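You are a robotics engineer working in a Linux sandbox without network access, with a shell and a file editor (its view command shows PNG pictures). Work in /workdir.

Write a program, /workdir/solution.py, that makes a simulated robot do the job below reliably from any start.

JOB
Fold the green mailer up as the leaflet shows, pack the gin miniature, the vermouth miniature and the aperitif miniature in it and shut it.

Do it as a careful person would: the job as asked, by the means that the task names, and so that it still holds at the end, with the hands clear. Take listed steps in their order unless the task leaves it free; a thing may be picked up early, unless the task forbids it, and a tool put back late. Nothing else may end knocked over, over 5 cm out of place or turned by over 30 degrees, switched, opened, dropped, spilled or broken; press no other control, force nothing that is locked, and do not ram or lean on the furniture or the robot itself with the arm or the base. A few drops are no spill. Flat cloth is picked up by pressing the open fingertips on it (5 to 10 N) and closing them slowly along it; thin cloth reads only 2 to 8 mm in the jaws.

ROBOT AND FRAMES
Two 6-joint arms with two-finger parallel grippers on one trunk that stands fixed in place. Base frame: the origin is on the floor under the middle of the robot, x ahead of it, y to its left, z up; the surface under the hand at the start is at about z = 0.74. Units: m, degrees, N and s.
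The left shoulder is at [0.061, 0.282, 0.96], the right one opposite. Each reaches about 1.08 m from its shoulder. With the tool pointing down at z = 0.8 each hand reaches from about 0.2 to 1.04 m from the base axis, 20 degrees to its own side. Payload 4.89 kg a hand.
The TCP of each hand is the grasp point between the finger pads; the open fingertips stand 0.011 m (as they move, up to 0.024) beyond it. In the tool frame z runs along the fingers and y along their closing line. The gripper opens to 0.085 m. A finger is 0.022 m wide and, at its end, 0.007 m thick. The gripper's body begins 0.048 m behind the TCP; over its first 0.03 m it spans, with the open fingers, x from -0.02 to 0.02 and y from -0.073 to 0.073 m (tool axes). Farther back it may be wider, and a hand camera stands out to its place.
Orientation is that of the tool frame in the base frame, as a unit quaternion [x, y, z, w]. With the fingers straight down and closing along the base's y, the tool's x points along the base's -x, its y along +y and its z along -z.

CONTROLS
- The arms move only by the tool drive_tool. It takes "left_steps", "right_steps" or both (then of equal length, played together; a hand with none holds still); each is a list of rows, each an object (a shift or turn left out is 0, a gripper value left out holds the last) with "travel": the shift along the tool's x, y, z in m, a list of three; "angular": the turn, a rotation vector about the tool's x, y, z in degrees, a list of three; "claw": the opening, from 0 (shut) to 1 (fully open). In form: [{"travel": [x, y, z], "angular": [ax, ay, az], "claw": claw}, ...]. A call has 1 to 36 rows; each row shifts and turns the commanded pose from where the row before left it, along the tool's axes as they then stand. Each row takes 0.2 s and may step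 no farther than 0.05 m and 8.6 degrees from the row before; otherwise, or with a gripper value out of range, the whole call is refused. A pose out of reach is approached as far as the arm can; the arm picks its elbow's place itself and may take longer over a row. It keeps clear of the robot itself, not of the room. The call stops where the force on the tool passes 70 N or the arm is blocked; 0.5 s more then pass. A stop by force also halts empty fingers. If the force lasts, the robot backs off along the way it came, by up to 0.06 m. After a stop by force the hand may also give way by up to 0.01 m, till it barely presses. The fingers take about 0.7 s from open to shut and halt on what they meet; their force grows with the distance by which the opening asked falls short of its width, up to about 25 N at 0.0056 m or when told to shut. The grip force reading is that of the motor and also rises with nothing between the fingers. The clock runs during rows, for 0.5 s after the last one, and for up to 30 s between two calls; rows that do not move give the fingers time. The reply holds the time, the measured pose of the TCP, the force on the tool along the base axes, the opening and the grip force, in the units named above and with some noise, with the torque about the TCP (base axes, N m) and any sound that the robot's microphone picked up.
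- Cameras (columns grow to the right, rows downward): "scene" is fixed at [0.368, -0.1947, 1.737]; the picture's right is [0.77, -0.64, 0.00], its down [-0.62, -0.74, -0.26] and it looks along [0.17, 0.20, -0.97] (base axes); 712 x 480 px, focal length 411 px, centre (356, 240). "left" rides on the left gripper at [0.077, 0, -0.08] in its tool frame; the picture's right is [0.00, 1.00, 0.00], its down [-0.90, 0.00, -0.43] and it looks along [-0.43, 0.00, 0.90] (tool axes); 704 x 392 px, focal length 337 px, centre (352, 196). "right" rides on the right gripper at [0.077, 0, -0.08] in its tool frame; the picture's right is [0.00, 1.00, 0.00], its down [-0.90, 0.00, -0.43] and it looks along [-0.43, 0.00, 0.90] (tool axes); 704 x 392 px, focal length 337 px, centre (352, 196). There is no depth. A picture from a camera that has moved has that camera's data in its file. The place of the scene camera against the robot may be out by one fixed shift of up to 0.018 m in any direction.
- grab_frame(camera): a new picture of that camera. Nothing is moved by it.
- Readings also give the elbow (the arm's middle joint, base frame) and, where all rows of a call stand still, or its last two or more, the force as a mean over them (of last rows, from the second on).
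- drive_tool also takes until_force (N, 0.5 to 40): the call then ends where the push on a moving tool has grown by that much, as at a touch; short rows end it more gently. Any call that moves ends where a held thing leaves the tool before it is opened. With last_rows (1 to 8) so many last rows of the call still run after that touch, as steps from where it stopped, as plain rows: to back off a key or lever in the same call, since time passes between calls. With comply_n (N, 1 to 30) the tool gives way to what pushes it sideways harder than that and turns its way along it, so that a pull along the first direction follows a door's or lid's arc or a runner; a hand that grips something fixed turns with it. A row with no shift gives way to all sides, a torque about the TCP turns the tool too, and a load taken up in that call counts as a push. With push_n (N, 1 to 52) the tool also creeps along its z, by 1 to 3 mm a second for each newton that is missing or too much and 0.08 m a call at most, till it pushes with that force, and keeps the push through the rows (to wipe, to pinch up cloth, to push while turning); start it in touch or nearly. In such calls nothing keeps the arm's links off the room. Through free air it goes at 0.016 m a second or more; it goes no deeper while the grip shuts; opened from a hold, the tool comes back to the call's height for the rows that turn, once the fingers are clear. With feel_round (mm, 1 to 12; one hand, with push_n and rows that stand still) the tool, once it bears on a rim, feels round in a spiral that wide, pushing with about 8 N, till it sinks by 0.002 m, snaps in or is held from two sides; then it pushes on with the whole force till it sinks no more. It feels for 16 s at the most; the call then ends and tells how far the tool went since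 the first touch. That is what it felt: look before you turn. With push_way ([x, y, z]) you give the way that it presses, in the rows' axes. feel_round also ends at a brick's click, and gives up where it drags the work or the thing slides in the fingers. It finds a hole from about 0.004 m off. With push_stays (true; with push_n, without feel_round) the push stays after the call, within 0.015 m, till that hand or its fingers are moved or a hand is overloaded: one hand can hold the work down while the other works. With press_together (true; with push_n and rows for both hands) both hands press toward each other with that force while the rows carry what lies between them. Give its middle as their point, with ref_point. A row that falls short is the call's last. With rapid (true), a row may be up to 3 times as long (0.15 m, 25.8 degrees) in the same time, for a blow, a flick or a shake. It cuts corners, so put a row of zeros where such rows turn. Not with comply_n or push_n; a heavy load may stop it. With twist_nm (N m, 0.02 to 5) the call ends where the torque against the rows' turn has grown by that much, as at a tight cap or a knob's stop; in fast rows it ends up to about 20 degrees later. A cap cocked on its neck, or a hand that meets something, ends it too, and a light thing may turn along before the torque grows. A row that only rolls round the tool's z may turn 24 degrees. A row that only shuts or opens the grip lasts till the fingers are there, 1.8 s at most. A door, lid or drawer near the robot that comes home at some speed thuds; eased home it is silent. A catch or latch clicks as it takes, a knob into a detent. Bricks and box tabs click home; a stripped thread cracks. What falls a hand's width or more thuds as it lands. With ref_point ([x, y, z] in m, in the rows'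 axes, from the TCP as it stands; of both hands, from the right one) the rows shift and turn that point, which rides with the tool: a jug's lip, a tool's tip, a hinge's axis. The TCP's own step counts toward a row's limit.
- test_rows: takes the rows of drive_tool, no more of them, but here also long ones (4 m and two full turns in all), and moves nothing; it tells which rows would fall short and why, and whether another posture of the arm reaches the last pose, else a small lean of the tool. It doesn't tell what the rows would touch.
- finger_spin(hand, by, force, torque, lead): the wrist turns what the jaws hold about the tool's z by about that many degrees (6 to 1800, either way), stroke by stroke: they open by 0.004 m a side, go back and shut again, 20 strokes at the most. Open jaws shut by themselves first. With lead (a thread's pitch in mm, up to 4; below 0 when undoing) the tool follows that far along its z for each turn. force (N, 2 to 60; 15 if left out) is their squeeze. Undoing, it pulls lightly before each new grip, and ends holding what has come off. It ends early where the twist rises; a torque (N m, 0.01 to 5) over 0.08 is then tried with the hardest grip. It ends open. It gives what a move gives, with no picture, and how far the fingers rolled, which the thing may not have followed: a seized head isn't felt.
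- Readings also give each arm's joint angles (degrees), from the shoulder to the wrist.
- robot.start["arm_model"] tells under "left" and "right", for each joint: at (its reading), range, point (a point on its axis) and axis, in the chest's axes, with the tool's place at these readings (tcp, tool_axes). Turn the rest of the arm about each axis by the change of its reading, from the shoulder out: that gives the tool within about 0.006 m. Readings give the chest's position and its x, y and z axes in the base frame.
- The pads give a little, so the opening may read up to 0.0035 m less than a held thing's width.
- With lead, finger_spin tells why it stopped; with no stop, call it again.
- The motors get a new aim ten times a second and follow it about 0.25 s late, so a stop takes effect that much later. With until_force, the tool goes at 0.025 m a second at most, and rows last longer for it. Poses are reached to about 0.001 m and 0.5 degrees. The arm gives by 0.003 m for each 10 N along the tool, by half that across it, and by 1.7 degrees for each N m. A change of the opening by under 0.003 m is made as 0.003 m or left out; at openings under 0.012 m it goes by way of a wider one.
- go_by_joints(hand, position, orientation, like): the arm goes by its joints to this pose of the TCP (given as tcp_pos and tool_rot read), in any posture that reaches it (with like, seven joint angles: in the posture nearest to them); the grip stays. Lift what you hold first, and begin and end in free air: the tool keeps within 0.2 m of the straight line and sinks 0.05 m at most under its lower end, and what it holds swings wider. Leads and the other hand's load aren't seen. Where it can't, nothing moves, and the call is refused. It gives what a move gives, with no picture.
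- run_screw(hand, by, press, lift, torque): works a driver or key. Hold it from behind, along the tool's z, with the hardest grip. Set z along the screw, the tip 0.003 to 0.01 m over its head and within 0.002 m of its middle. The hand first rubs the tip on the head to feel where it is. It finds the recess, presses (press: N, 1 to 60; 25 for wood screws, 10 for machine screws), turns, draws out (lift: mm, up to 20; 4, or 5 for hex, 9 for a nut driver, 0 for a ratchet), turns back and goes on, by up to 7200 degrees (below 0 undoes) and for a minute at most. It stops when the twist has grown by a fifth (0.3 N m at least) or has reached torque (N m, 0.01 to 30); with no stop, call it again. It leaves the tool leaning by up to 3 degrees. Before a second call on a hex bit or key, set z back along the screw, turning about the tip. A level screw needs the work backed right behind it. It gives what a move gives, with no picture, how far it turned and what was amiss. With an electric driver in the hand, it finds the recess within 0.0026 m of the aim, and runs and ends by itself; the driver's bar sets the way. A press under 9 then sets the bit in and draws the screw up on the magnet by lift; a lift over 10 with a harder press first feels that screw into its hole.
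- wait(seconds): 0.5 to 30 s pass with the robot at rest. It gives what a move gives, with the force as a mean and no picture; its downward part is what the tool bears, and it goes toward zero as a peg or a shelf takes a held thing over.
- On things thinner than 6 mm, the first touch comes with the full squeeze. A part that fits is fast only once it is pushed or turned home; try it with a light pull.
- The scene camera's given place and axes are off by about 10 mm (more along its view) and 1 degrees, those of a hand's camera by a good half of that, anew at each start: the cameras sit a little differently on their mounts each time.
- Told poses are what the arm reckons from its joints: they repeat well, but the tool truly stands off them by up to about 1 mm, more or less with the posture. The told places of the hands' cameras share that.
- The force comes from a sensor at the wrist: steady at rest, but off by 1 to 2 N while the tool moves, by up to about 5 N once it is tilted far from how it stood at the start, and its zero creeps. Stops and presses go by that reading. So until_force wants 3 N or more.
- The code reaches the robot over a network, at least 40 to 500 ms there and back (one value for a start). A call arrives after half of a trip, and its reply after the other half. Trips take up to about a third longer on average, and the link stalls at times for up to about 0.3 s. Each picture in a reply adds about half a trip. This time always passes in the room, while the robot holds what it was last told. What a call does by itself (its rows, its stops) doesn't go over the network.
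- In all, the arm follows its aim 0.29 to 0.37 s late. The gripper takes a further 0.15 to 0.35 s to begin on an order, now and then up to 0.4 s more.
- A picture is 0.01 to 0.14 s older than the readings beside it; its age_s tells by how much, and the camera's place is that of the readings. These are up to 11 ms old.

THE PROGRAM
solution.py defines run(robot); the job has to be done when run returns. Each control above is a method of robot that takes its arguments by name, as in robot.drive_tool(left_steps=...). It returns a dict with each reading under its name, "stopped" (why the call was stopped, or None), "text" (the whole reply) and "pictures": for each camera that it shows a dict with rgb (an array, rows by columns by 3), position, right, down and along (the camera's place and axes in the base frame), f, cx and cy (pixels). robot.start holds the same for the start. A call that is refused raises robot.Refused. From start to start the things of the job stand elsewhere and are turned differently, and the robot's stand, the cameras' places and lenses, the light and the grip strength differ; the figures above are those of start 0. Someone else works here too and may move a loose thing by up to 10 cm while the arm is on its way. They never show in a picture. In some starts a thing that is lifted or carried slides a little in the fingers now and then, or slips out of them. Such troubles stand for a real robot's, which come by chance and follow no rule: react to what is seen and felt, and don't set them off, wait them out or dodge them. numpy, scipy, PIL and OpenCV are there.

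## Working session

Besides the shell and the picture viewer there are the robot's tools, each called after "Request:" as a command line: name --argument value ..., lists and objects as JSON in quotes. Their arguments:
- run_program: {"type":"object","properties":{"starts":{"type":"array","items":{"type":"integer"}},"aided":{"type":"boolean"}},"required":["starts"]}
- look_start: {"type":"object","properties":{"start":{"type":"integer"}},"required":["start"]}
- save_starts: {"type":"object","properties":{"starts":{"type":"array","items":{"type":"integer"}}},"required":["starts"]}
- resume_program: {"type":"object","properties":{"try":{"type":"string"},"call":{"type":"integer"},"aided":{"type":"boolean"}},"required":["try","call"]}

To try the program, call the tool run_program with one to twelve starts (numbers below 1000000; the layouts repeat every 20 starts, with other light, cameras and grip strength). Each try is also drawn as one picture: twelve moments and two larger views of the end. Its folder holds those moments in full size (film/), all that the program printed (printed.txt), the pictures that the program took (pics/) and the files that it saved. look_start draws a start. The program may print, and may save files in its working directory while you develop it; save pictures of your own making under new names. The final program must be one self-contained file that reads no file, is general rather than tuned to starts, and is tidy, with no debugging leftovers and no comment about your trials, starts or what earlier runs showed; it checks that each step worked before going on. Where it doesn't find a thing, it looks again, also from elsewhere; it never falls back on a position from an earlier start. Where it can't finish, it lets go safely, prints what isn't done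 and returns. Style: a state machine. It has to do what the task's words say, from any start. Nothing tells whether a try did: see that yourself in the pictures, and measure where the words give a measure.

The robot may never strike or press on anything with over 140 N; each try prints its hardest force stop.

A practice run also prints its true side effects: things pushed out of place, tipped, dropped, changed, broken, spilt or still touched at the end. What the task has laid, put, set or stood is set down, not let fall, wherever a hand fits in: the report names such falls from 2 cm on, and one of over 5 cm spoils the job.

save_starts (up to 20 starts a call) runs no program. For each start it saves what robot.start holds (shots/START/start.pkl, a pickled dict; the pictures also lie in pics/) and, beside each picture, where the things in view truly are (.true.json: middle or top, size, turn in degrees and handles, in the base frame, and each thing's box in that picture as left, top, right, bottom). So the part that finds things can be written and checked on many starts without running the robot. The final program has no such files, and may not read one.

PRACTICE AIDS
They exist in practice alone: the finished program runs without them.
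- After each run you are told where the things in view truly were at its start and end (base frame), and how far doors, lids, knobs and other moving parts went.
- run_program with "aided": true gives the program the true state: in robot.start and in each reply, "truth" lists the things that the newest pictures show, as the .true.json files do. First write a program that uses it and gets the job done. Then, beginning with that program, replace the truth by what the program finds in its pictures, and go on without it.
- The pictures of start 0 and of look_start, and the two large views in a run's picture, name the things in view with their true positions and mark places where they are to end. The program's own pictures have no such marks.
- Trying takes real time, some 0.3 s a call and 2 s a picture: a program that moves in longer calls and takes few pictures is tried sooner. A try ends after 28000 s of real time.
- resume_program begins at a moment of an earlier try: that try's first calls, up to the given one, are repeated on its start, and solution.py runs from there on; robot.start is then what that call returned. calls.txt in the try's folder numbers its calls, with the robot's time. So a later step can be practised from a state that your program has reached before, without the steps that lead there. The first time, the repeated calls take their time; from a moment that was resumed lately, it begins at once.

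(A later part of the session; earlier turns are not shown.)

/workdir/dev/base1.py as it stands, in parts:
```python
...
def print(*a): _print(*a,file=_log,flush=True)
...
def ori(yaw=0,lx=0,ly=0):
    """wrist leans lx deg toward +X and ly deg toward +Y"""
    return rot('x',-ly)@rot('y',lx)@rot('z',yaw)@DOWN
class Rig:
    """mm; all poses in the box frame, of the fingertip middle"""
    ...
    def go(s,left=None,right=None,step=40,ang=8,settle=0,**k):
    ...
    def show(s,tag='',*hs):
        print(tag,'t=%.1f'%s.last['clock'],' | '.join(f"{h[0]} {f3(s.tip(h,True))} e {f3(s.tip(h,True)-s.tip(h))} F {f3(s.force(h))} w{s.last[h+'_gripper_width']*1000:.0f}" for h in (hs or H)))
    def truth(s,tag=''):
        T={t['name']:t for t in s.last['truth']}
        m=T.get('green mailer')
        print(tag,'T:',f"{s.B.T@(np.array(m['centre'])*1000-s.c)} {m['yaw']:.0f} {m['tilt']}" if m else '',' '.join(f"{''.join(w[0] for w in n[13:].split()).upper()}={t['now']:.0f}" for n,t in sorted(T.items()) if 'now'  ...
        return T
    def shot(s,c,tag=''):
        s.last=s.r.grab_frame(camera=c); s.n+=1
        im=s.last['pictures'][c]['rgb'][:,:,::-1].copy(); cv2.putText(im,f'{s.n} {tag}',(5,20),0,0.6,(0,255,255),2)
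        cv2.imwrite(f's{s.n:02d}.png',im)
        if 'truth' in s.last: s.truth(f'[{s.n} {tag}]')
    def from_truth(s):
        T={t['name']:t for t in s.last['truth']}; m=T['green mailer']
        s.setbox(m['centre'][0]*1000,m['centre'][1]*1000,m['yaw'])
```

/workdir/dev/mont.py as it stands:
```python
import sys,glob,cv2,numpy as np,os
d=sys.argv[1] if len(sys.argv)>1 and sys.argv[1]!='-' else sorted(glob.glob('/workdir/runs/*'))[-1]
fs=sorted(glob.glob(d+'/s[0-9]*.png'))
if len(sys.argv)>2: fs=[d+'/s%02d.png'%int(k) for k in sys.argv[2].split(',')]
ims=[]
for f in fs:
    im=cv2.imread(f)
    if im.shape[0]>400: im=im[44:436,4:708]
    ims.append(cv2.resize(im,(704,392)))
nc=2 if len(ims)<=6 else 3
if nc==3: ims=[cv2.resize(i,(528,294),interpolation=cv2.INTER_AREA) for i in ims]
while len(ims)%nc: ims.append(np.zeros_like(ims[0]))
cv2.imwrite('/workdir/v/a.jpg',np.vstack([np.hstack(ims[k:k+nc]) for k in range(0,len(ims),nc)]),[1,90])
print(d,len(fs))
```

Request:
run_program --starts '[9]' --aided true

```text
start 9: the program ran to its end; ended at 113 s after 42 calls; force stops 0; side effects: none; picture: runs/011_start9/film.png
truly, at the start (base frame, m): green mailer middle [0.551, 0.015, 0.741], turned -80.0 degrees; gin miniature middle [0.777, 0.257, 0.75], turned 93.0 degrees; green mailer inside top [0.555, 0.016, 0.743], turned -80.0 degrees; vermouth miniature middle [0.693, 0.346, 0.75], turned -60.0 degrees; aperitif miniature middle [0.698, -0.203, 0.75], turned -96.0 degrees; green mailer right inner wall middle [0.584, -0.179, 0.741], turned to 0.0 degrees (shut 90.0, open 0.0); green mailer right wall top middle [0.578, -0.144, 0.741], turned to 0.0 degrees (shut 90.0, open 0.0); green mailer right back ear middle [0.659, -0.084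, 0.741], turned to 0.0 degrees (shut 90.0, open 0.0); green mailer right outer wall middle [0.572, -0.109, 0.741], turned to -0.0 degrees (shut 90.0, open 0.0); green mailer right lid wing middle [0.748, -0.059, 0.741], turned to 0.0 degrees (shut 90.0, open 0.0); green mailer left inner wall middle [0.517, 0.21, 0.741], turned to 0.0 degrees (shut 90.0, open 0.0); green mailer right front ear middle [0.482, -0.115, 0.741], turned to -0.0 degrees (shut 90.0, open 0.0); green mailer left wall top middle [0.523, 0.175, 0.741], turned to 0.0 degrees (shut 90.0, open 0.0); green mailer left back ear middle [0.62, 0.145, 0.741], turned to 0.0 degrees (shut 90.0, open 0.0); green mailer left outer wall middle [0.529, 0.139, 0.741], turned to -0.0 degrees (shut 90.0, open 0.0); green mailer back wall middle [0.641, 0.031, 0.741], turned to -0.0 degrees (shut 90.0, open 0.0)
truly, at the end (base frame, m): green mailer middle [0.556, 0.016, 0.741], turned -79.0 degrees; gin miniature middle [0.777, 0.257, 0.75], turned 93.0 degrees; green mailer inside top [0.559, 0.017, 0.743], turned -79.0 degrees; vermouth miniature middle [0.693, 0.346, 0.75], turned -60.0 degrees; aperitif miniature middle [0.698, -0.203, 0.75], turned -96.0 degrees; green mailer back wall middle [0.646, 0.033, 0.742], turned to 0.0 degrees (shut 90.0, open 0.0); green mailer front wall middle [0.466, -0.001, 0.742], turned to 0.0 degrees (shut 90.0, open 0.0); green mailer left back ear middle [0.623, 0.147, 0.742], turned to 0.0 degrees (shut 90.0, open 0.0); green mailer right front ear middle [0.488, -0.115, 0.742], turned to -0.0 degrees (shut 90.0, open 0.0); green mailer left outer wall middle [0.532, 0.14, 0.742], turned to 0.3 degrees (shut 90.0, open 0.0); green mailer lid middle [0.734, 0.049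, 0.742], turned to -0.0 degrees (shut 90.0, open 0.0); green mailer right back ear middle [0.666, -0.082, 0.742], turned to 0.0 degrees (shut 90.0, open 0.0); green mailer left front ear middle [0.445, 0.114, 0.742], turned to 0.0 degrees (shut 90.0, open 0.0); green mailer right outer wall middle [0.579, -0.108, 0.742], turned to 0.0 degrees (shut 90.0, open 0.0); green mailer left wall top middle [0.526, 0.175, 0.742], turned to -0.1 degrees (shut 90.0, open 0.0); green mailer left lid wing middle [0.715, 0.154, 0.742], turned to 0.0 degrees (shut 90.0, open 0.0)
truly, parts that move: green mailer right inner wall turns from 90 (shut) to 0 (open) degrees: 0 at the start, 0 to 0 on the way, 0 at the end; green mailer right wall top turns from 90 (shut) to 0 (open) degrees: 0 at the start, 0 to 0 on the way, -0 at the end; green mailer right back ear turns from 90 (shut) to 0 (open) degrees: 0 at the start, 0 to 0 on the way, 0 at the end; green mailer right outer wall turns from 90 (shut) to 0 (open) degrees: -0 at the start, -0 to 0.2 on the way, 0 at the end; green mailer right lid wing turns from 90 (shut) to 0 (open) degrees: 0 at the start, 0 to 0 on the way, 0 at the end; green mailer left inner wall turns from 90 (shut) to 0 (open) degrees: 0 at the start, 0 to 0 on the way, -0 at the end; green mailer right front ear turns from 90 (shut) to 0 (open) degrees: -0 at the start, -0 to -0 on the way, -0 at the end; green mailer left wall top turns from 90 (shut) to 0 (open) degrees: 0 at the start, -0.1 to 0 on the way, -0.1 at the end
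```

```bash
cd /workdir; dev/L; python3 dev/mont.py
```

```text
[1    back] T: [-0.3  4.1  1. ] -79 0 LOW=1
   re T: [-0.5  3.1  1. ] -79 0 
y-90 t=26.2 l 5.0,35.8,7.3 e 0.0,0.8,11.3 F -2.4,-6.4,30.0 w0 | r 25.0,-91.1,34.8 e -0.0,-1.1,-0.2 F 0.3,-0.4,-0.2 w0
 T: [-0.5  3.1  1. ] -79 0 
   back T: [-0.5  3.1  1. ] -79 0 
y-80 t=32.0 l 5.2,36.0,7.3 e 0.2,1.0,11.3 F -1.8,-5.9,29.8 w0 | r 25.7,-80.9,39.5 e 0.7,-0.9,-0.5 F 0.0,-0.5,0.0 w0
 T: [-0.5  3.1  1. ] -79 0 
   back T: [-0.3  4.1  1. ] -79 0 
y-70 t=37.7 l 5.1,36.3,7.3 e 0.1,1.3,11.3 F -1.6,-5.7,29.7 w0 | r 25.2,-70.9,44.3 e 0.2,-0.9,-0.7 F 0.2,-0.6,0.0 w0
 T: [-0.3  4.1  1. ] -79 0 
   back T: [-0.3  4.1  1. ] -79 0 
y-60 t=43.4 l 5.2,36.4,7.3 e 0.2,1.4,11.3 F -2.1,-4.7,30.1 w0 | r 25.6,-60.7,45.4 e 0.6,-0.7,0.4 F 0.8,-0.7,0.2 w0
 T: [-0.3  4.1  1. ] -79 0 
   back T: [-0.3  4.1  1. ] -79 0 
y-50 t=49.6 l 5.3,36.5,7.3 e 0.3,1.5,11.3 F -2.1,-4.9,30.2 w0 | r 25.5,-50.4,44.9 e 0.5,-0.4,-0.1 F 0.3,-0.4,-0.3 w0
 T: [0.7 3.9 1. ] -79 0 
   back T: [0.7 3.9 1. ] -79 0 
y-40 t=55.9 l 5.4,36.7,7.3 e 0.4,1.7,11.3 F -1.9,-4.6,30.1 w0 | r 25.2,-40.4,45.5 e 0.2,-0.4,0.5 F 0.6,-0.2,-0.4 w0
 T: [0.7 3.9 1. ] -79 0 
   back T: [0.7 3.9 1. ] -79 0 
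y-30 t=62.7 l 5.7,36.9,7.3 e 0.7,1.9,11.3 F -1.7,-4.2,30.0 w0 | r 25.3,-29.6,40.7 e 0.3,0.4,0.7 F 0.5,0.0,-0.3 w0
 T: [0.7 3.9 1. ] -79 0 
   back T: [0.7 3.9 1. ] -79 0 
y-22 t=70.5 l 5.7,37.0,7.3 e 0.7,2.0,11.3 F -1.4,-3.8,29.9 w0 | r 25.1,-20.9,35.6 e 0.1,1.1,0.6 F 0.6,-0.2,-0.2 w0
 T: [0.7 3.9 1. ] -79 0 
   back T: [0.7 3.9 1. ] -79 0 
y-18 t=77.6 l 5.8,37.1,7.3 e 0.8,2.1,11.3 F -1.2,-3.8,29.8 w0 | r 25.7,-16.7,29.1 e 0.7,1.3,1.1 F 0.2,-0.4,-0.6 w0
 T: [0.7 3.9 1. ] -79 0 
   back T: [0.7 3.9 1. ] -79 0 
y-15 t=85.1 l 5.9,37.3,7.3 e 0.9,2.3,11.3 F -1.0,-3.4,29.3 w0 | r 25.5,-13.4,21.0 e 0.5,1.6,1.0 F 0.4,0.1,0.0 w0
 T: [0.9 4.9 1. ] -79 0 
   back T: [0.9 4.9 1. ] -79 0 
[2 ] T: [0.9 4.9 1. ] -79 0 
/workdir/runs/011_start9 2
```

```bash
cd /workdir; cat dev/base1.py > solution.py; cat >> solution.py <<'EOF'
def run(robot):
    G=Rig(robot); G.from_truth()
    OL=ori(0,-20,15); OR=ori(0,0,1); X=22
    G.go(left=[([X,80,100],OL,0),([X,80,15],OL)],right=[([X,-135,100],OR,0),([X,-145,10],OR)])
    G.go(left=[([X,80,-2],OL)],right=[([X,-145,0],OR)],settle=2,step=5); G.shot('right')
    def arc(a,r0): return ([X,59-11-r0*np.cos(np.radians(a)),0.+r0*np.sin(np.radians(a))],OR)
    r0=179
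    G.go(right=[arc(0,r0)],settle=2,step=3); G.show('in')
    for a in (3,8,14,20,27,35):
        G.go(right=[arc(a,r0-a*0.05)],settle=2,step=5); G.show('a%d'%a,'right'); G.truth()
    G.go(right=[arc(25,r0),arc(20,r0),arc(15,r0+5),arc(15,r0+15)],settle=2,step=8); G.shot('right')
    OU=ori(0,0,-35)
    G.go(right=[([X,-150,12],OU),([X,-112,12],OU)],step=10); G.shot('left')
    OL=ori(0,-20,30)
    G.go(left=[([X,80,30],None),([X,-25,40],OL),([X,-25,-2],OL)],step=8,settle=2); G.show(); G.shot('right')
    G.go(right=[([X,-100,18],OU),([X,-90,25],OU)],step=6,settle=2); G.show(); G.truth()
    G.go(right=[([X,-120,15],OU)],step=6,settle=2); G.truth('back')
    G.go(left=[([X,-25,20],None),([X,35,20],OL),([X,35,-2],OL)],step=10,settle=2)
    for y,z,l in ((-90,25,-30),(-80,35,-20),(-70,40,0),(-60,45,0),(-50,45,0),(-40,45,0),(-30,40,0),(-22,35,0),(-18,28,0),(-15,20,0)):
        OR=ori(0,0,l)
        G.go(right=[([X,y-15,z],OR),([X,y,z],OR)],settle=3,step=10); G.show('y%d'%y,'right'); G.truth()
        G.go(right=[([X,min(y-15,-40),z+5],OR),([X,-95,35],OR),([X,-120,25],OU)],settle=2,step=15); G.truth('   back')
        G.go(right=[([X,-95,30],OU)],step=15)
    G.go(right=[([X,-130,30],OR)],step=15)
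    robot.wait(seconds=20); G.shot('right')
    G.go(left=[([-10,45,100],OL)],right=[([X,-135,100],OR)])
EOF
```

```text
(no output)
```

Request:
run_program --starts '[9]' --aided true

```text
start 9: the program ran to its end; ended at 133 s after 53 calls; force stops 0; side effects: none; picture: runs/012_start9/film.png
truly, at the start (base frame, m): green mailer middle [0.551, 0.015, 0.741], turned -80.0 degrees; gin miniature middle [0.777, 0.257, 0.75], turned 93.0 degrees; green mailer inside top [0.555, 0.016, 0.743], turned -80.0 degrees; vermouth miniature middle [0.693, 0.346, 0.75], turned -60.0 degrees; aperitif miniature middle [0.698, -0.203, 0.75], turned -96.0 degrees; green mailer right inner wall middle [0.584, -0.179, 0.741], turned to 0.0 degrees (shut 90.0, open 0.0); green mailer right wall top middle [0.578, -0.144, 0.741], turned to 0.0 degrees (shut 90.0, open 0.0); green mailer right back ear middle [0.659, -0.084, 0.741], turned to 0.0 degrees (shut 90.0, open 0.0); green mailer right outer wall middle [0.572, -0.109, 0.741], turned to -0.0 degrees (shut 90.0, open 0.0); green mailer right lid wing middle [0.748, -0.059, 0.741], turned to 0.0 degrees (shut 90.0, open 0.0); green mailer left inner wall middle [0.517, 0.21, 0.741], turned to 0.0 degrees (shut 90.0, open 0.0); green mailer right front ear middle [0.482, -0.115, 0.741], turned to -0.0 degrees (shut 90.0, open 0.0); green mailer left wall top middle [0.523, 0.175, 0.741], turned to 0.0 degrees (shut 90.0, open 0.0); green mailer left back ear middle [0.62, 0.145, 0.741], turned to 0.0 degrees (shut 90.0, open 0.0); green mailer left outer wall middle [0.529, 0.139, 0.741], turned to -0.0 degrees (shut 90.0, open 0.0); green mailer back wall middle [0.641, 0.031, 0.741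], turned to -0.0 degrees (shut 90.0, open 0.0)
truly, at the end (base frame, m): green mailer middle [0.56, 0.017, 0.742], turned -81.0 degrees; green mailer inside top [0.564, 0.018, 0.743], turned -81.0 degrees; vermouth miniature middle [0.693, 0.346, 0.75], turned -60.0 degrees; aperitif miniature middle [0.699, -0.203, 0.75], turned -95.0 degrees; green mailer back wall middle [0.65, 0.032, 0.746], turned to 8.6 degrees (shut 90.0, open 0.0); green mailer front wall middle [0.471, 0.003, 0.752], turned to 18.3 degrees (shut 90.0, open 0.0); green mailer right front ear middle [0.491, -0.112, 0.752], turned to -0.0 degrees (shut 90.0, open 0.0); green mailer left back ear middle [0.629, 0.147, 0.746], turned to 0.0 degrees (shut 90.0, open 0.0); green mailer left outer wall middle [0.539, 0.142, 0.742], turned to 0.0 degrees (shut 90.0, open 0.0); green mailer lid middle [0.738, 0.047, 0.759], turned to -0.4 degrees (shut 90.0, open 0.0); green mailer right back ear middle [0.667, -0.083, 0.746], turned to 0.1 degrees (shut 90.0, open 0.0); green mailer left front ear middle [0.453, 0.117, 0.752], turned to -0.0 degrees (shut 90.0, open 0.0); green mailer left lid wing middle [0.721, 0.152, 0.759], turned to 0.0 degrees (shut 90.0, open 0.0); green mailer left wall top middle [0.533, 0.177, 0.742], turned to -0.0 degrees (shut 90.0, open 0.0); green mailer right outer wall middle [0.58, -0.107, 0.742], turned to 0.1 degrees (shut 90.0, open 0.0); green mailer right lid wing middle [0.755, -0.058, 0.759], turned to 0.1 degrees (shut 90.0, open 0.0)
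truly, parts that move: green mailer right inner wall turns from 90 (shut) to 0 (open) degrees: 0 at the start, 0 to 0 on the way, -0 at the end; green mailer right wall top turns from 90 (shut) to 0 (open) degrees: 0 at the start, 0 to 0.1 on the way, 0 at the end; green mailer right back ear turns from 90 (shut) to 0 (open) degrees: 0 at the start, 0 to 0.1 on the way, 0.1 at the end; green mailer right outer wall turns from 90 (shut) to 0 (open) degrees: -0 at the start, -0 to 1 on the way, 0.1 at the end; green mailer right lid wing turns from 90 (shut) to 0 (open) degrees: 0 at the start, 0 to 0.1 on the way, 0.1 at the end; green mailer left inner wall turns from 90 (shut) to 0 (open) degrees: 0 at the start, 0 to 0 on the way, 0 at the end; green mailer right front ear turns from 90 (shut) to 0 (open) degrees: -0 at the start, -0 to -0 on the way, -0 at the end; green mailer left wall top turns from 90 (shut) to 0 (open) degrees: 0 at the start, 0 to 0 on the way, -0 at the end
```

```bash
cd /workdir; dev/L; python3 dev/mont.py
```

```text
[1 ] T: [0. 0. 2.] -80 0 
in t=7.7 l 22.4,82.2,4.8 e 0.4,2.2,6.8 F -0.6,1.2,14.0 w0 | r 22.4,-133.9,0.2 e 0.4,-2.9,0.2 F 0.8,-8.5,4.6 w0
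a3 t=9.2 r 22.8,-133.0,7.9 e 0.8,-2.4,-1.5 F -0.1,-5.9,-1.0 w0
 T: [0.3 2.  4. ] -80 2 BW=2
a8 t=11.1 r 22.9,-131.8,22.9 e 0.9,-2.9,-2.0 F -0.7,-7.2,-0.7 w0
 T: [0.5 3.  8. ] -80 6 BW=6 FW=2
a14 t=13.1 r 22.8,-127.9,42.0 e 0.8,-2.9,-1.1 F 0.3,-9.4,0.1 w0
 T: [-0.3  4.1 13. ] -80 11 BW=11 FW=5
a20 t=14.9 r 22.9,-122.8,60.3 e 0.9,-3.5,-0.6 F -0.5,-7.9,0.9 w0
 T: [-0.1  5.1 19. ] -80 17 BW=16 FW=7
a27 t=17.1 r 22.5,-113.6,80.9 e 0.5,-3.4,0.2 F 0.5,-10.2,2.5 w0
 T: [-0.6  8.2 25. ] -80 23 BW=23 FW=9
a35 t=19.2 r 22.5,-101.1,102.5 e 0.5,-3.9,0.8 F 1.2,-12.1,5.1 w0
 T: [-0.1 11.2 32. ] -80 31 BW=30 FW=10 ROW=1
[2 ] T: [-0.5  3.1  8. ] -80 7 BW=7 FW=1 LOW=1 ROW=1
[3 ] T: [-0.3  4.1 13. ] -80 11 BW=11 FW=1 LOW=1 ROW=1
 t=31.1 l 22.5,-23.8,7.6 e 0.5,1.2,9.6 F -1.8,-2.6,25.0 w0 | r 23.0,-113.3,11.1 e 1.0,-1.3,-0.9 F 0.4,-2.0,2.0 w0
[4 ] T: [0.2 7.1 1. ] -80 0 BW=9 FW=25 LOW=1 ROW=1
 t=33.6 l 22.6,-23.6,7.6 e 0.6,1.4,9.6 F -1.3,-1.9,24.7 w0 | r 21.8,-91.0,25.4 e -0.2,-1.0,0.4 F -0.8,-3.2,0.7 w0
 T: [0.2 7.1 1. ] -80 0 BW=9 FW=50 LOW=1 ROW=1
back T: [0.2 7.1 1. ] -80 0 BW=9 FW=23 LOW=1 ROW=1
y-90 t=41.7 r 22.9,-91.5,24.5 e 0.9,-1.5,-0.5 F 0.3,-3.3,1.2 w0
 T: [0.2 7.1 1. ] -80 0 BW=9 FW=50
   back T: [0.2 7.1 1. ] -80 0 BW=9 FW=24
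y-80 t=47.0 r 22.5,-80.4,34.6 e 0.5,-0.4,-0.4 F 0.3,-0.5,1.0 w0
 T: [ 0.8 10.   1. ] -80 0 BW=9 FW=19
   back T: [ 0.8 10.   1. ] -80 0 BW=9 FW=19
y-70 t=53.2 r 22.2,-70.4,39.6 e 0.2,-0.4,-0.4 F 0.6,0.2,-0.3 w0
 T: [ 0.8 10.   1. ] -81 0 BW=9 FW=18
   back T: [ 0.8 10.   1. ] -81 0 BW=9 FW=18
y-60 t=59.7 r 22.5,-60.7,44.3 e 0.5,-0.7,-0.7 F 0.5,-0.1,-0.5 w0
 T: [ 0.8 10.   1. ] -81 0 BW=9 FW=18
   back T: [ 0.8 10.   1. ] -81 0 BW=9 FW=18
y-50 t=66.5 r 22.4,-50.3,44.5 e 0.4,-0.3,-0.5 F 0.4,-0.3,-0.6 w0
 T: [ 0.8 10.   1. ] -81 0 BW=9 FW=18
   back T: [ 0.8 10.   1. ] -81 0 BW=9 FW=18
y-40 t=73.6 r 22.5,-40.3,44.5 e 0.5,-0.3,-0.5 F 0.6,-0.4,-0.3 w0
 T: [ 0.8 10.   1. ] -81 0 BW=9 FW=18
   back T: [ 0.8 10.   1. ] -81 0 BW=9 FW=18
y-30 t=81.0 r 22.6,-30.2,39.5 e 0.6,-0.2,-0.5 F 0.7,-0.5,-0.5 w0
 T: [ 0.8 10.   1. ] -81 0 BW=9 FW=18
   back T: [ 0.8 10.   1. ] -81 0 BW=9 FW=18
y-22 t=88.7 r 22.3,-22.5,34.6 e 0.3,-0.5,-0.4 F 0.4,-0.4,0.2 w0
 T: [ 0.8 10.   1. ] -81 0 BW=9 FW=18
   back T: [ 0.8 10.   1. ] -81 0 BW=9 FW=18
y-18 t=96.5 r 22.5,-18.6,27.1 e 0.5,-0.6,-0.9 F 0.2,-0.4,-0.3 w0
 T: [ 0.8 10.   1. ] -81 0 BW=9 FW=18
   back T: [ 0.8 10.   1. ] -81 0 BW=9 FW=18
y-15 t=104.2 r 22.7,-15.4,19.7 e 0.7,-0.4,-0.3 F 1.0,-0.2,0.3 w0
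 T: [ 0.8 10.   1. ] -81 0 BW=9 FW=18
   back T: [ 0.8 10.   1. ] -81 0 BW=9 FW=18
[5 ] T: [ 0.8 10.   1. ] -81 0 BW=9 FW=18
/workdir/runs/012_start9 5
```

```bash
cd /workdir; cat >> dev/base1.py <<'EOF'
def sind(a): return np.sin(np.radians(a))
def cosd(a): return np.cos(np.radians(a))
def push2d(th,lean,L=65,d=22,half=11):
    """tip middle (u,z) from the hinge; u points from the panel to the base; lean>0: wrist toward the base"""
    e=np.array([-cosd(th),sind(th)]); n=np.array([-sind(th),-cosd(th)])
    up=np.array([sind(lean),cosd(lean)]); fw=np.array([cosd(lean),-sind(lean)])
    if th<90+lean:
        E=L*e+1.5*n+[0,1.5]
        dd=min(d,(E[1]-1.5-max(0,-2*half*fw[1]*-1))/up[1]) if lean<0 else min(d,(E[1]-1.5)/up[1])
        c=E-dd*up
    else: c=(L-d)*e+1.5*n+[0,1.5]
    return c-half*fw
EOF
cat dev/base1.py > solution.py; cat >> solution.py <<'EOF'
def run(robot):
    G=Rig(robot); G.from_truth()
    OL=ori(0,-20,15); OR=ori(0,0,1); X=22
    G.go(left=[([X,80,100],OL,0),([X,80,15],OL)],right=[([X,-135,100],OR,0),([X,-145,10],OR)])
    G.go(left=[([X,80,-2],OL)],right=[([X,-145,0],OR)],settle=2,step=5); G.shot('right')
    def arc(a,r0): return ([X,59-11-r0*np.cos(np.radians(a)),0.+r0*np.sin(np.radians(a))],OR)
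    r0=179
    G.go(right=[arc(0,r0)],settle=2,step=3)
    G.go(right=[arc(a,r0) for a in (3,8,14,20,27,35)],settle=2,step=8)
    G.go(right=[arc(25,r0),arc(20,r0),arc(15,r0+5),arc(15,r0+15)],settle=2,step=8); G.truth()
    OU=ori(0,0,-35)
    G.go(right=[([X,-150,12],OU),([X,-112,12],OU)],step=10)
    OL=ori(0,-20,30)
    G.go(left=[([X,80,30],None),([X,-25,40],OL),([X,-25,-2],OL)],step=8,settle=2); G.truth()
    def P(th):
        lean=float(np.clip(th-95,-35,0)); u,z=push2d(th,lean,d=15); return ([X,-59+7+u,z],ori(0,0,lean))
    G.go(right=[P(40),P(50),P(20)],step=6,settle=2); G.truth()
    G.go(left=[([X,-25,20],None),([X,45,20],OL),([X,45,-2],OL)],step=10,settle=2)
    for th in (70,90,110,125,140,155,165):
        G.go(right=[P(a) for a in list(range(30,th,10))+[th]],settle=3,step=10); G.show('th%d'%th,'right'); G.truth()
        G.go(right=[P(a) for a in range(th,10,-10)],settle=2,step=15); G.truth('   back')
    G.shot('right')
    robot.wait(seconds=20); G.shot('right')
    G.go(left=[([-10,45,100],OL)],right=[([X,-135,100],OR)])
EOF
```

```text
(no output)
```

Request:
run_program --starts '[9]' --aided true

```text
start 9: the program ran to its end; ended at 114 s after 28 calls; force stops 0; side effects: none; picture: runs/013_start9/film.png
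truly, at the start (base frame, m): green mailer middle [0.551, 0.015, 0.741], turned -80.0 degrees; gin miniature middle [0.777, 0.257, 0.75], turned 93.0 degrees; green mailer inside top [0.555, 0.016, 0.743], turned -80.0 degrees; vermouth miniature middle [0.693, 0.346, 0.75], turned -60.0 degrees; aperitif miniature middle [0.698, -0.203, 0.75], turned -96.0 degrees; green mailer right inner wall middle [0.584, -0.179, 0.741], turned to 0.0 degrees (shut 90.0, open 0.0); green mailer right wall top middle [0.578, -0.144, 0.741], turned to 0.0 degrees (shut 90.0, open 0.0); green mailer right back ear middle [0.659, -0.084, 0.741], turned to 0.0 degrees (shut 90.0, open 0.0); green mailer right outer wall middle [0.572, -0.109, 0.741], turned to -0.0 degrees (shut 90.0, open 0.0); green mailer right lid wing middle [0.748, -0.059, 0.741], turned to 0.0 degrees (shut 90.0, open 0.0); green mailer left inner wall middle [0.517, 0.21, 0.741], turned to 0.0 degrees (shut 90.0, open 0.0); green mailer right front ear middle [0.482, -0.115, 0.741], turned to -0.0 degrees (shut 90.0, open 0.0); green mailer left wall top middle [0.523, 0.175, 0.741], turned to 0.0 degrees (shut 90.0, open 0.0); green mailer left back ear middle [0.62, 0.145, 0.741], turned to 0.0 degrees (shut 90.0, open 0.0); green mailer left outer wall middle [0.529, 0.139, 0.741], turned to -0.0 degrees (shut 90.0, open 0.0); green mailer back wall middle [0.641, 0.031, 0.741], turned to -0.0 degrees (shut 90.0, open 0.0)
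truly, at the end (base frame, m): green mailer middle [0.559, 0.017, 0.75], turned -80.0 degrees; gin miniature middle [0.777, 0.257, 0.75], turned 93.0 degrees; green mailer inside top [0.563, 0.018, 0.751], turned -80.0 degrees; vermouth miniature middle [0.693, 0.346, 0.75], turned -60.0 degrees; aperitif miniature middle [0.7, -0.203, 0.75], turned -96.0 degrees; green mailer front wall middle [0.505, 0.007, 0.791], turned to 87.1 degrees (shut 90.0, open 0.0); green mailer back wall middle [0.649, 0.033, 0.742], turned to 8.7 degrees (shut 90.0, open 0.0); green mailer right front ear middle [0.51, -0.106, 0.791], turned to -33.4 degrees (shut 90.0, open 0.0); green mailer left back ear middle [0.627, 0.147, 0.742], turned to 0.0 degrees (shut 90.0, open 0.0); green mailer left outer wall middle [0.537, 0.141, 0.75], turned to 0.0 degrees (shut 90.0, open 0.0); green mailer left front ear middle [0.471, 0.115, 0.791], turned to -33.4 degrees (shut 90.0, open 0.0); green mailer lid middle [0.737, 0.048, 0.742], turned to -0.7 degrees (shut 90.0, open 0.0); green mailer right back ear middle [0.668, -0.082, 0.742], turned to 0.1 degrees (shut 90.0, open 0.0); green mailer left wall top middle [0.531, 0.176, 0.75], turned to -0.0 degrees (shut 90.0, open 0.0); green mailer right outer wall middle [0.581, -0.107, 0.75], turned to 0.2 degrees (shut 90.0, open 0.0); green mailer left lid wing middle [0.719, 0.153, 0.742], turned to 0.0 degrees (shut 90.0, open 0.0)
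truly, parts that move: green mailer right inner wall turns from 90 (shut) to 0 (open) degrees: 0 at the start, 0 to 0 on the way, -0 at the end; green mailer right wall top turns from 90 (shut) to 0 (open) degrees: 0 at the start, -0.5 to 0 on the way, -0.1 at the end; green mailer right back ear turns from 90 (shut) to 0 (open) degrees: 0 at the start, 0 to 0.1 on the way, 0.1 at the end; green mailer right outer wall turns from 90 (shut) to 0 (open) degrees: -0 at the start, -0 to 1.5 on the way, 0.2 at the end; green mailer right lid wing turns from 90 (shut) to 0 (open) degrees: 0 at the start, 0 to 0.1 on the way, 0.1 at the end; green mailer left inner wall turns from 90 (shut) to 0 (open) degrees: 0 at the start, 0 to 0 on the way, 0 at the end; green mailer right front ear turns from 90 (shut) to 0 (open) degrees: -0 at the start, -70.5 to -0 on the way, -33.4 at the end; green mailer left wall top turns from 90 (shut) to 0 (open) degrees: 0 at the start, 0 to 0 on the way, -0 at the end
```

```bash
cd /workdir; dev/L; python3 dev/mont.py
```

```text
[1 ] T: [0. 0. 2.] -80 0 
 T: [-0.5  3.1  9. ] -80 7 BW=7 FW=1 LOW=1 ROW=1
 T: [1.  5.9 1. ] -80 0 BW=10 FW=26 LOW=1 ROW=1
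 T: [1.  5.9 1. ] -80 0 BW=10 FW=20 LOW=1 ROW=1
th70 t=33.9 r 21.9,-82.1,43.8 e -0.1,-1.6,0.5 F -0.9,-3.1,0.7 w0
 T: [ 1.4  7.9 12. ] -80 11 BW=11 FW=48 LOW=2 ROW=1
   back T: [1.2 6.9 1. ] -80 0 BW=10 FW=22 LOW=1 ROW=1
th90 t=40.3 r 22.0,-66.2,51.0 e 0.0,-1.8,0.4 F 0.5,-3.1,-0.3 w0
 T: [ 1.4  7.9 11. ] -80 9 BW=10 FW=75 LOW=2 L=-1 ROW=2
   back T: [1.2 6.9 1. ] -80 0 BW=9 FW=37 LOW=1 L=-1 ROW=1
th110 t=48.1 r 22.5,-49.4,49.4 e 0.5,-2.1,0.4 F 0.5,-4.0,-0.7 w0
 T: [1.2 6.9 2. ] -80 0 BW=9 FW=107 LOW=1 L=-1 ROW=1
   back T: [1.4 7.9 1. ] -80 0 BW=9 FW=55 LOW=1 L=-1 ROW=1
th125 t=56.8 r 22.6,-36.9,44.3 e 0.6,-1.4,1.0 F 0.3,-3.1,1.3 w0
 T: [1.4 7.9 1. ] -80 0 BW=9 FW=122 LOW=1 L=-1 ROW=1
   back T: [1.4 7.9 1. ] -80 0 BW=9 FW=64 LOW=1 L=-1 ROW=1
th140 t=66.2 r 22.0,-27.4,36.2 e 0.0,-1.7,1.4 F 0.4,-3.6,4.2 w0
 T: [1.4 7.9 1. ] -80 0 BW=9 FW=137 LFE=-4 L=-1 RFE=-4
   back T: [1.4 7.9 1. ] -80 0 BW=9 FW=72 LFE=-1 L=-1 RFE=-1
th155 t=76.0 r 22.5,-21.0,28.6 e 0.5,-2.7,4.6 F 1.7,-9.2,12.0 w0
 T: [1.4 7.9 1. ] -80 0 BW=9 FW=148 LFE=-30 L=-1 RFE=-30
   back T: [1.4 7.9 1. ] -80 0 BW=9 FW=80 LFE=-12 L=-1 RFE=-12
th165 t=86.7 r 22.6,-16.8,19.8 e 0.6,-1.7,3.9 F 0.8,-6.8,10.5 w0
 T: [1.4 7.9 1. ] -80 0 BW=9 FW=159 LFE=-70 L=-1 RFE=-70
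   back T: [1.4 7.9 1. ] -80 0 BW=9 FW=87 LFE=-33 L=-1 RFE=-33
[2 ] T: [1.4 7.9 1. ] -80 0 BW=9 FW=87 LFE=-33 L=-1 RFE=-33
[3 ] T: [1.4 7.9 1. ] -80 0 BW=9 FW=87 LFE=-33 L=-1 RFE=-33
/workdir/runs/013_start9 3
```

```bash
cd /workdir
cat > dev/st1.py <<'EOF'
SIDE={1:('right','left'),-1:('left','right')}
def mir(sg,p,yaw,lx,ly,claw=None):
    w=([sg*p[0],p[1],p[2]],ori(sg*yaw,sg*lx,ly))
    return w if claw is None else w+(claw,)
def park(G,tag):
    G.go(left=[([-200,-30,230],ori(0,-20,0),0)],right=[([200,-30,230],ori(0,20,0),0)])
    G.shot('scene',tag); G.from_truth(); print('== end of',tag,'t=%.1f'%G.last['clock'])
def front(G):
    OL=ori(0,-20,15); OR=ori(0,0,1); X=22
    G.go(left=[([X,80,100],OL,0),([X,80,15],OL)],right=[([X,-135,100],OR,0),([X,-145,10],OR)])
    G.go(left=[([X,77,-3],OL)],right=[([X,-145,0],OR)],settle=2,step=5)
    def arc(a,r0): return ([X,59-11-r0*cosd(a),r0*sind(a)],OR)
    r0=179
    G.go(right=[arc(0,r0)],settle=2,step=3)
    G.go(right=[arc(a,r0+a*0.06) for a in (3,8,14,20,27,35)],settle=2,step=8)
    G.go(right=[arc(25,r0),arc(20,r0),arc(15,r0+5),arc(15,r0+15)],settle=2,step=8)
    OU=ori(0,0,-35)
    G.go(right=[([X,-150,12],OU),([X,-112,12],OU)],step=10)
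    OL=ori(0,-20,30)
    G.go(left=[([X,80,30],None),([X,15,35],OL),([X,15,-2],OL)],step=8,settle=2); G.shot('right'); G.from_truth()
    def P(th):
        lean=float(np.clip(th-95,-35,0)); u,z=push2d(th,lean,d=15); return ([X,-59+u,z],ori(0,0,lean))
    G.go(right=[P(a) for a in range(30,151,10)]+[P(155)],settle=3,step=10); G.show('front'); G.truth()
    G.go(right=[P(a) for a in range(150,60,-20)]+[([X,-110,90],OR)],step=15); G.truth('   back')
    G.go(left=[([X,25,100],OL)])
    park(G,'front')
def back(G):
    OL=ori(90,-30,0); X=0
    def P(th,L=239,d=25):
        lean=float(np.clip(th-115,-40,0)); u,z=push2d(th,lean,L=L,d=d,half=8); return ([X,59-u,z],ori(90,0,-lean))
    G.go(left=[([-155,0,100],OL,0),([-155,0,15],OL)],right=[([60,200,200],ori(60,0,20)),([X,330,100],ori(90,0,40)),([X,325,12],ori(90,0,40))])
    G.go(left=[([-155,0,-2],OL)],right=[([X,280,10],ori(90,0,40))],step=8); G.show()
    G.go(right=[P(a) for a in range(15,56,10)],step=25,settle=2); G.show(); G.shot('left')
    G.go(right=[P(a) for a in range(65,126,10)],step=25,settle=2); G.show(); G.truth()
    G.go(right=[P(130,160),P(135,100),P(140,80),P(147,80),P(153,80)],step=15,settle=2); G.show(); G.truth()
    G.go(right=[P(140,80),P(130,160),P(120),P(100),P(80),P(65),([100,200,260],ori(60,10,10))],step=25); G.truth()
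    G.go(left=[([-170,0,100],OL)])
    park(G,'back')
def ears(G,sg):
    w,h=SIDE[sg]
    G.go(**{h:[mir(sg,[-50,-12,110],-90,-12,0,0),mir(sg,[-40,-12,15],-90,-12,0)]})
    G.go(**{h:[mir(sg,[-40,-12,-5],-90,-12,0)]},step=6)
    for fb in (-1,1):
        def P(e,z=18,rho=42):
            c=np.array([90,fb*61.])+rho*np.array([cosd(e),-fb*sind(e)])+10*np.array([sind(e),fb*cosd(e)])
            E=[-40,0,45,90,135,180]
            if fb<0: yaw=0; lx=np.interp(e,E,[0,0,22,30,20,5]); ly=np.interp(e,E,[-25,-25,-18,0,8,10])
            else: yaw=np.interp(e,E,[90,90,90,60,20,0]); lx=np.interp(e,E,[30,30,35,30,20,5]); ly=np.interp(e,E,[25,25,5,-5,-10,-10])
            return mir(sg,[c[0],c[1],z],yaw,lx,ly)
        s=P(-35)
        G.go(**{w:[mir(sg,[210,fb*100,110],0 if fb<0 else 90,20,0),(np.add(s[0],[sg*40,0,15]),s[1]),s]})
        for es in (range(-20,91,15),range(100,176,15)):
            G.go(**{w:[P(e) for e in es]},step=10,settle=2); G.show('ear',w); G.shot(h)
        G.go(**{w:[P(150),P(135,40),P(120,80),mir(sg,[150,-20,110],0,20,0)]},step=15); G.truth()
    G.go(**{h:[mir(sg,[-60,-12,110],-90,-12,0,0)]})
    park(G,'ears%d'%sg)
EOF
cat dev/base1.py dev/st1.py > solution.py; cat >> solution.py <<'EOF'
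def run(robot):
    G=Rig(robot); G.from_truth()
    front(G); back(G); ears(G,1); ears(G,-1)
EOF
```

```text
(no output)
```

Request:
run_program --starts '[9]' --aided true

```text
start 9: the program crashed; ended at 36 s after 13 calls; force stops 0; side effects: none; picture: runs/014_start9/film.png
truly, at the start (base frame, m): green mailer middle [0.551, 0.015, 0.741], turned -80.0 degrees; gin miniature middle [0.777, 0.257, 0.75], turned 93.0 degrees; green mailer inside top [0.555, 0.016, 0.743], turned -80.0 degrees; vermouth miniature middle [0.693, 0.346, 0.75], turned -60.0 degrees; aperitif miniature middle [0.698, -0.203, 0.75], turned -96.0 degrees; green mailer right inner wall middle [0.584, -0.179, 0.741], turned to 0.0 degrees (shut 90.0, open 0.0); green mailer right wall top middle [0.578, -0.144, 0.741], turned to 0.0 degrees (shut 90.0, open 0.0); green mailer right back ear middle [0.659, -0.084, 0.741], turned to 0.0 degrees (shut 90.0, open 0.0); green mailer right outer wall middle [0.572, -0.109, 0.741], turned to -0.0 degrees (shut 90.0, open 0.0); green mailer right lid wing middle [0.748, -0.059, 0.741], turned to 0.0 degrees (shut 90.0, open 0.0); green mailer left inner wall middle [0.517, 0.21, 0.741], turned to 0.0 degrees (shut 90.0, open 0.0); green mailer right front ear middle [0.482, -0.115, 0.741], turned to -0.0 degrees (shut 90.0, open 0.0); green mailer left wall top middle [0.523, 0.175, 0.741], turned to 0.0 degrees (shut 90.0, open 0.0); green mailer left back ear middle [0.62, 0.145, 0.741], turned to 0.0 degrees (shut 90.0, open 0.0); green mailer left outer wall middle [0.529, 0.139, 0.741], turned to -0.0 degrees (shut 90.0, open 0.0); green mailer back wall middle [0.641, 0.031, 0.741], turned to -0.0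 degrees (shut 90.0, open 0.0)
truly, at the end (base frame, m): green mailer middle [0.559, 0.016, 0.751], turned -80.0 degrees; gin miniature middle [0.777, 0.257, 0.75], turned 93.0 degrees; green mailer inside top [0.563, 0.017, 0.752], turned -80.0 degrees; vermouth miniature middle [0.693, 0.346, 0.75], turned -60.0 degrees; aperitif miniature middle [0.699, -0.203, 0.75], turned -95.0 degrees; green mailer left front ear middle [0.475, 0.118, 0.791], turned to -10.2 degrees (shut 90.0, open 0.0); green mailer right front ear middle [0.515, -0.11, 0.791], turned to -10.2 degrees (shut 90.0, open 0.0); green mailer left inner wall middle [0.524, 0.21, 0.751], turned to -0.1 degrees (shut 90.0, open 0.0); green mailer right inner wall middle [0.593, -0.178, 0.752], turned to -0.0 degrees (shut 90.0, open 0.0); green mailer left wall top middle [0.531, 0.175, 0.751], turned to -0.1 degrees (shut 90.0, open 0.0); green mailer right wall top middle [0.587, -0.144, 0.751], turned to -0.1 degrees (shut 90.0, open 0.0); green mailer left outer wall middle [0.537, 0.14, 0.751], turned to 0.3 degrees (shut 90.0, open 0.0); green mailer right outer wall middle [0.581, -0.108, 0.751], turned to 0.4 degrees (shut 90.0, open 0.0); green mailer front wall middle [0.499, 0.005, 0.793], turned to 76.8 degrees (shut 90.0, open 0.0); green mailer left back ear middle [0.627, 0.146, 0.742], turned to -0.0 degrees (shut 90.0, open 0.0); green mailer right back ear middle [0.667, -0.083, 0.742], turned to 0.1 degrees (shut 90.0, open 0.0)
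truly, parts that move: green mailer right inner wall turns from 90 (shut) to 0 (open) degrees: 0 at the start, 0 to 0 on the way, -0 at the end; green mailer right wall top turns from 90 (shut) to 0 (open) degrees: 0 at the start, -0.1 to 0 on the way, -0.1 at the end; green mailer right back ear turns from 90 (shut) to 0 (open) degrees: 0 at the start, 0 to 0.1 on the way, 0.1 at the end; green mailer right outer wall turns from 90 (shut) to 0 (open) degrees: -0 at the start, -0 to 1.5 on the way, 0.4 at the end; green mailer right lid wing turns from 90 (shut) to 0 (open) degrees: 0 at the start, 0 to 0.1 on the way, 0.1 at the end; green mailer left inner wall turns from 90 (shut) to 0 (open) degrees: 0 at the start, -0.1 to 0 on the way, -0.1 at the end; green mailer right front ear turns from 90 (shut) to 0 (open) degrees: -0 at the start, -28 to -0 on the way, -10.2 at the end; green mailer left wall top turns from 90 (shut) to 0 (open) degrees: 0 at the start, -0.1 to 0 on the way, -0.1 at the end
Traceback (most recent call last):
  File "solution.py", line 152, in run
    front(G); back(G); ears(G,1); ears(G,-1)
    ~~~~~^^^
  File "solution.py", line 119, in front
    park(G,'front')
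    ~~~~^^^^^^^^^^^
  File "solution.py", line 100, in park
    G.shot('scene',tag); G.from_truth(); print('== end of',tag,'t=%.1f'%G.last['clock'])
                                                                        ~~~~~~^^^^^^^^^
KeyError: 'clock'
```

```bash
cd /workdir; dev/L; python3 dev/mont.py
```

```text
[1 ] T: [0.7 3.9 1. ] -80 0 BW=9 FW=28 LOW=1 ROW=1
front t=28.3 l 22.2,13.6,7.2 e 0.9,2.5,9.2 F -0.4,1.4,22.8 w0 | r 21.9,-25.6,29.3 e -0.1,-0.2,5.3 F 0.5,-6.3,11.5 w0
 T: [0.5 3.  1. ] -80 0 BW=9 FW=147 LFE=-28 RFE=-28 ROW=1
   back T: [0.5 3.  1. ] -80 0 BW=9 FW=77 LFE=-10 RFE=-10 ROW=1
[2 front] T: [-0.3  4.1 11. ] -80 9 FW=77 LFE=-10 RFE=-10
/workdir/runs/014_start9 2
```

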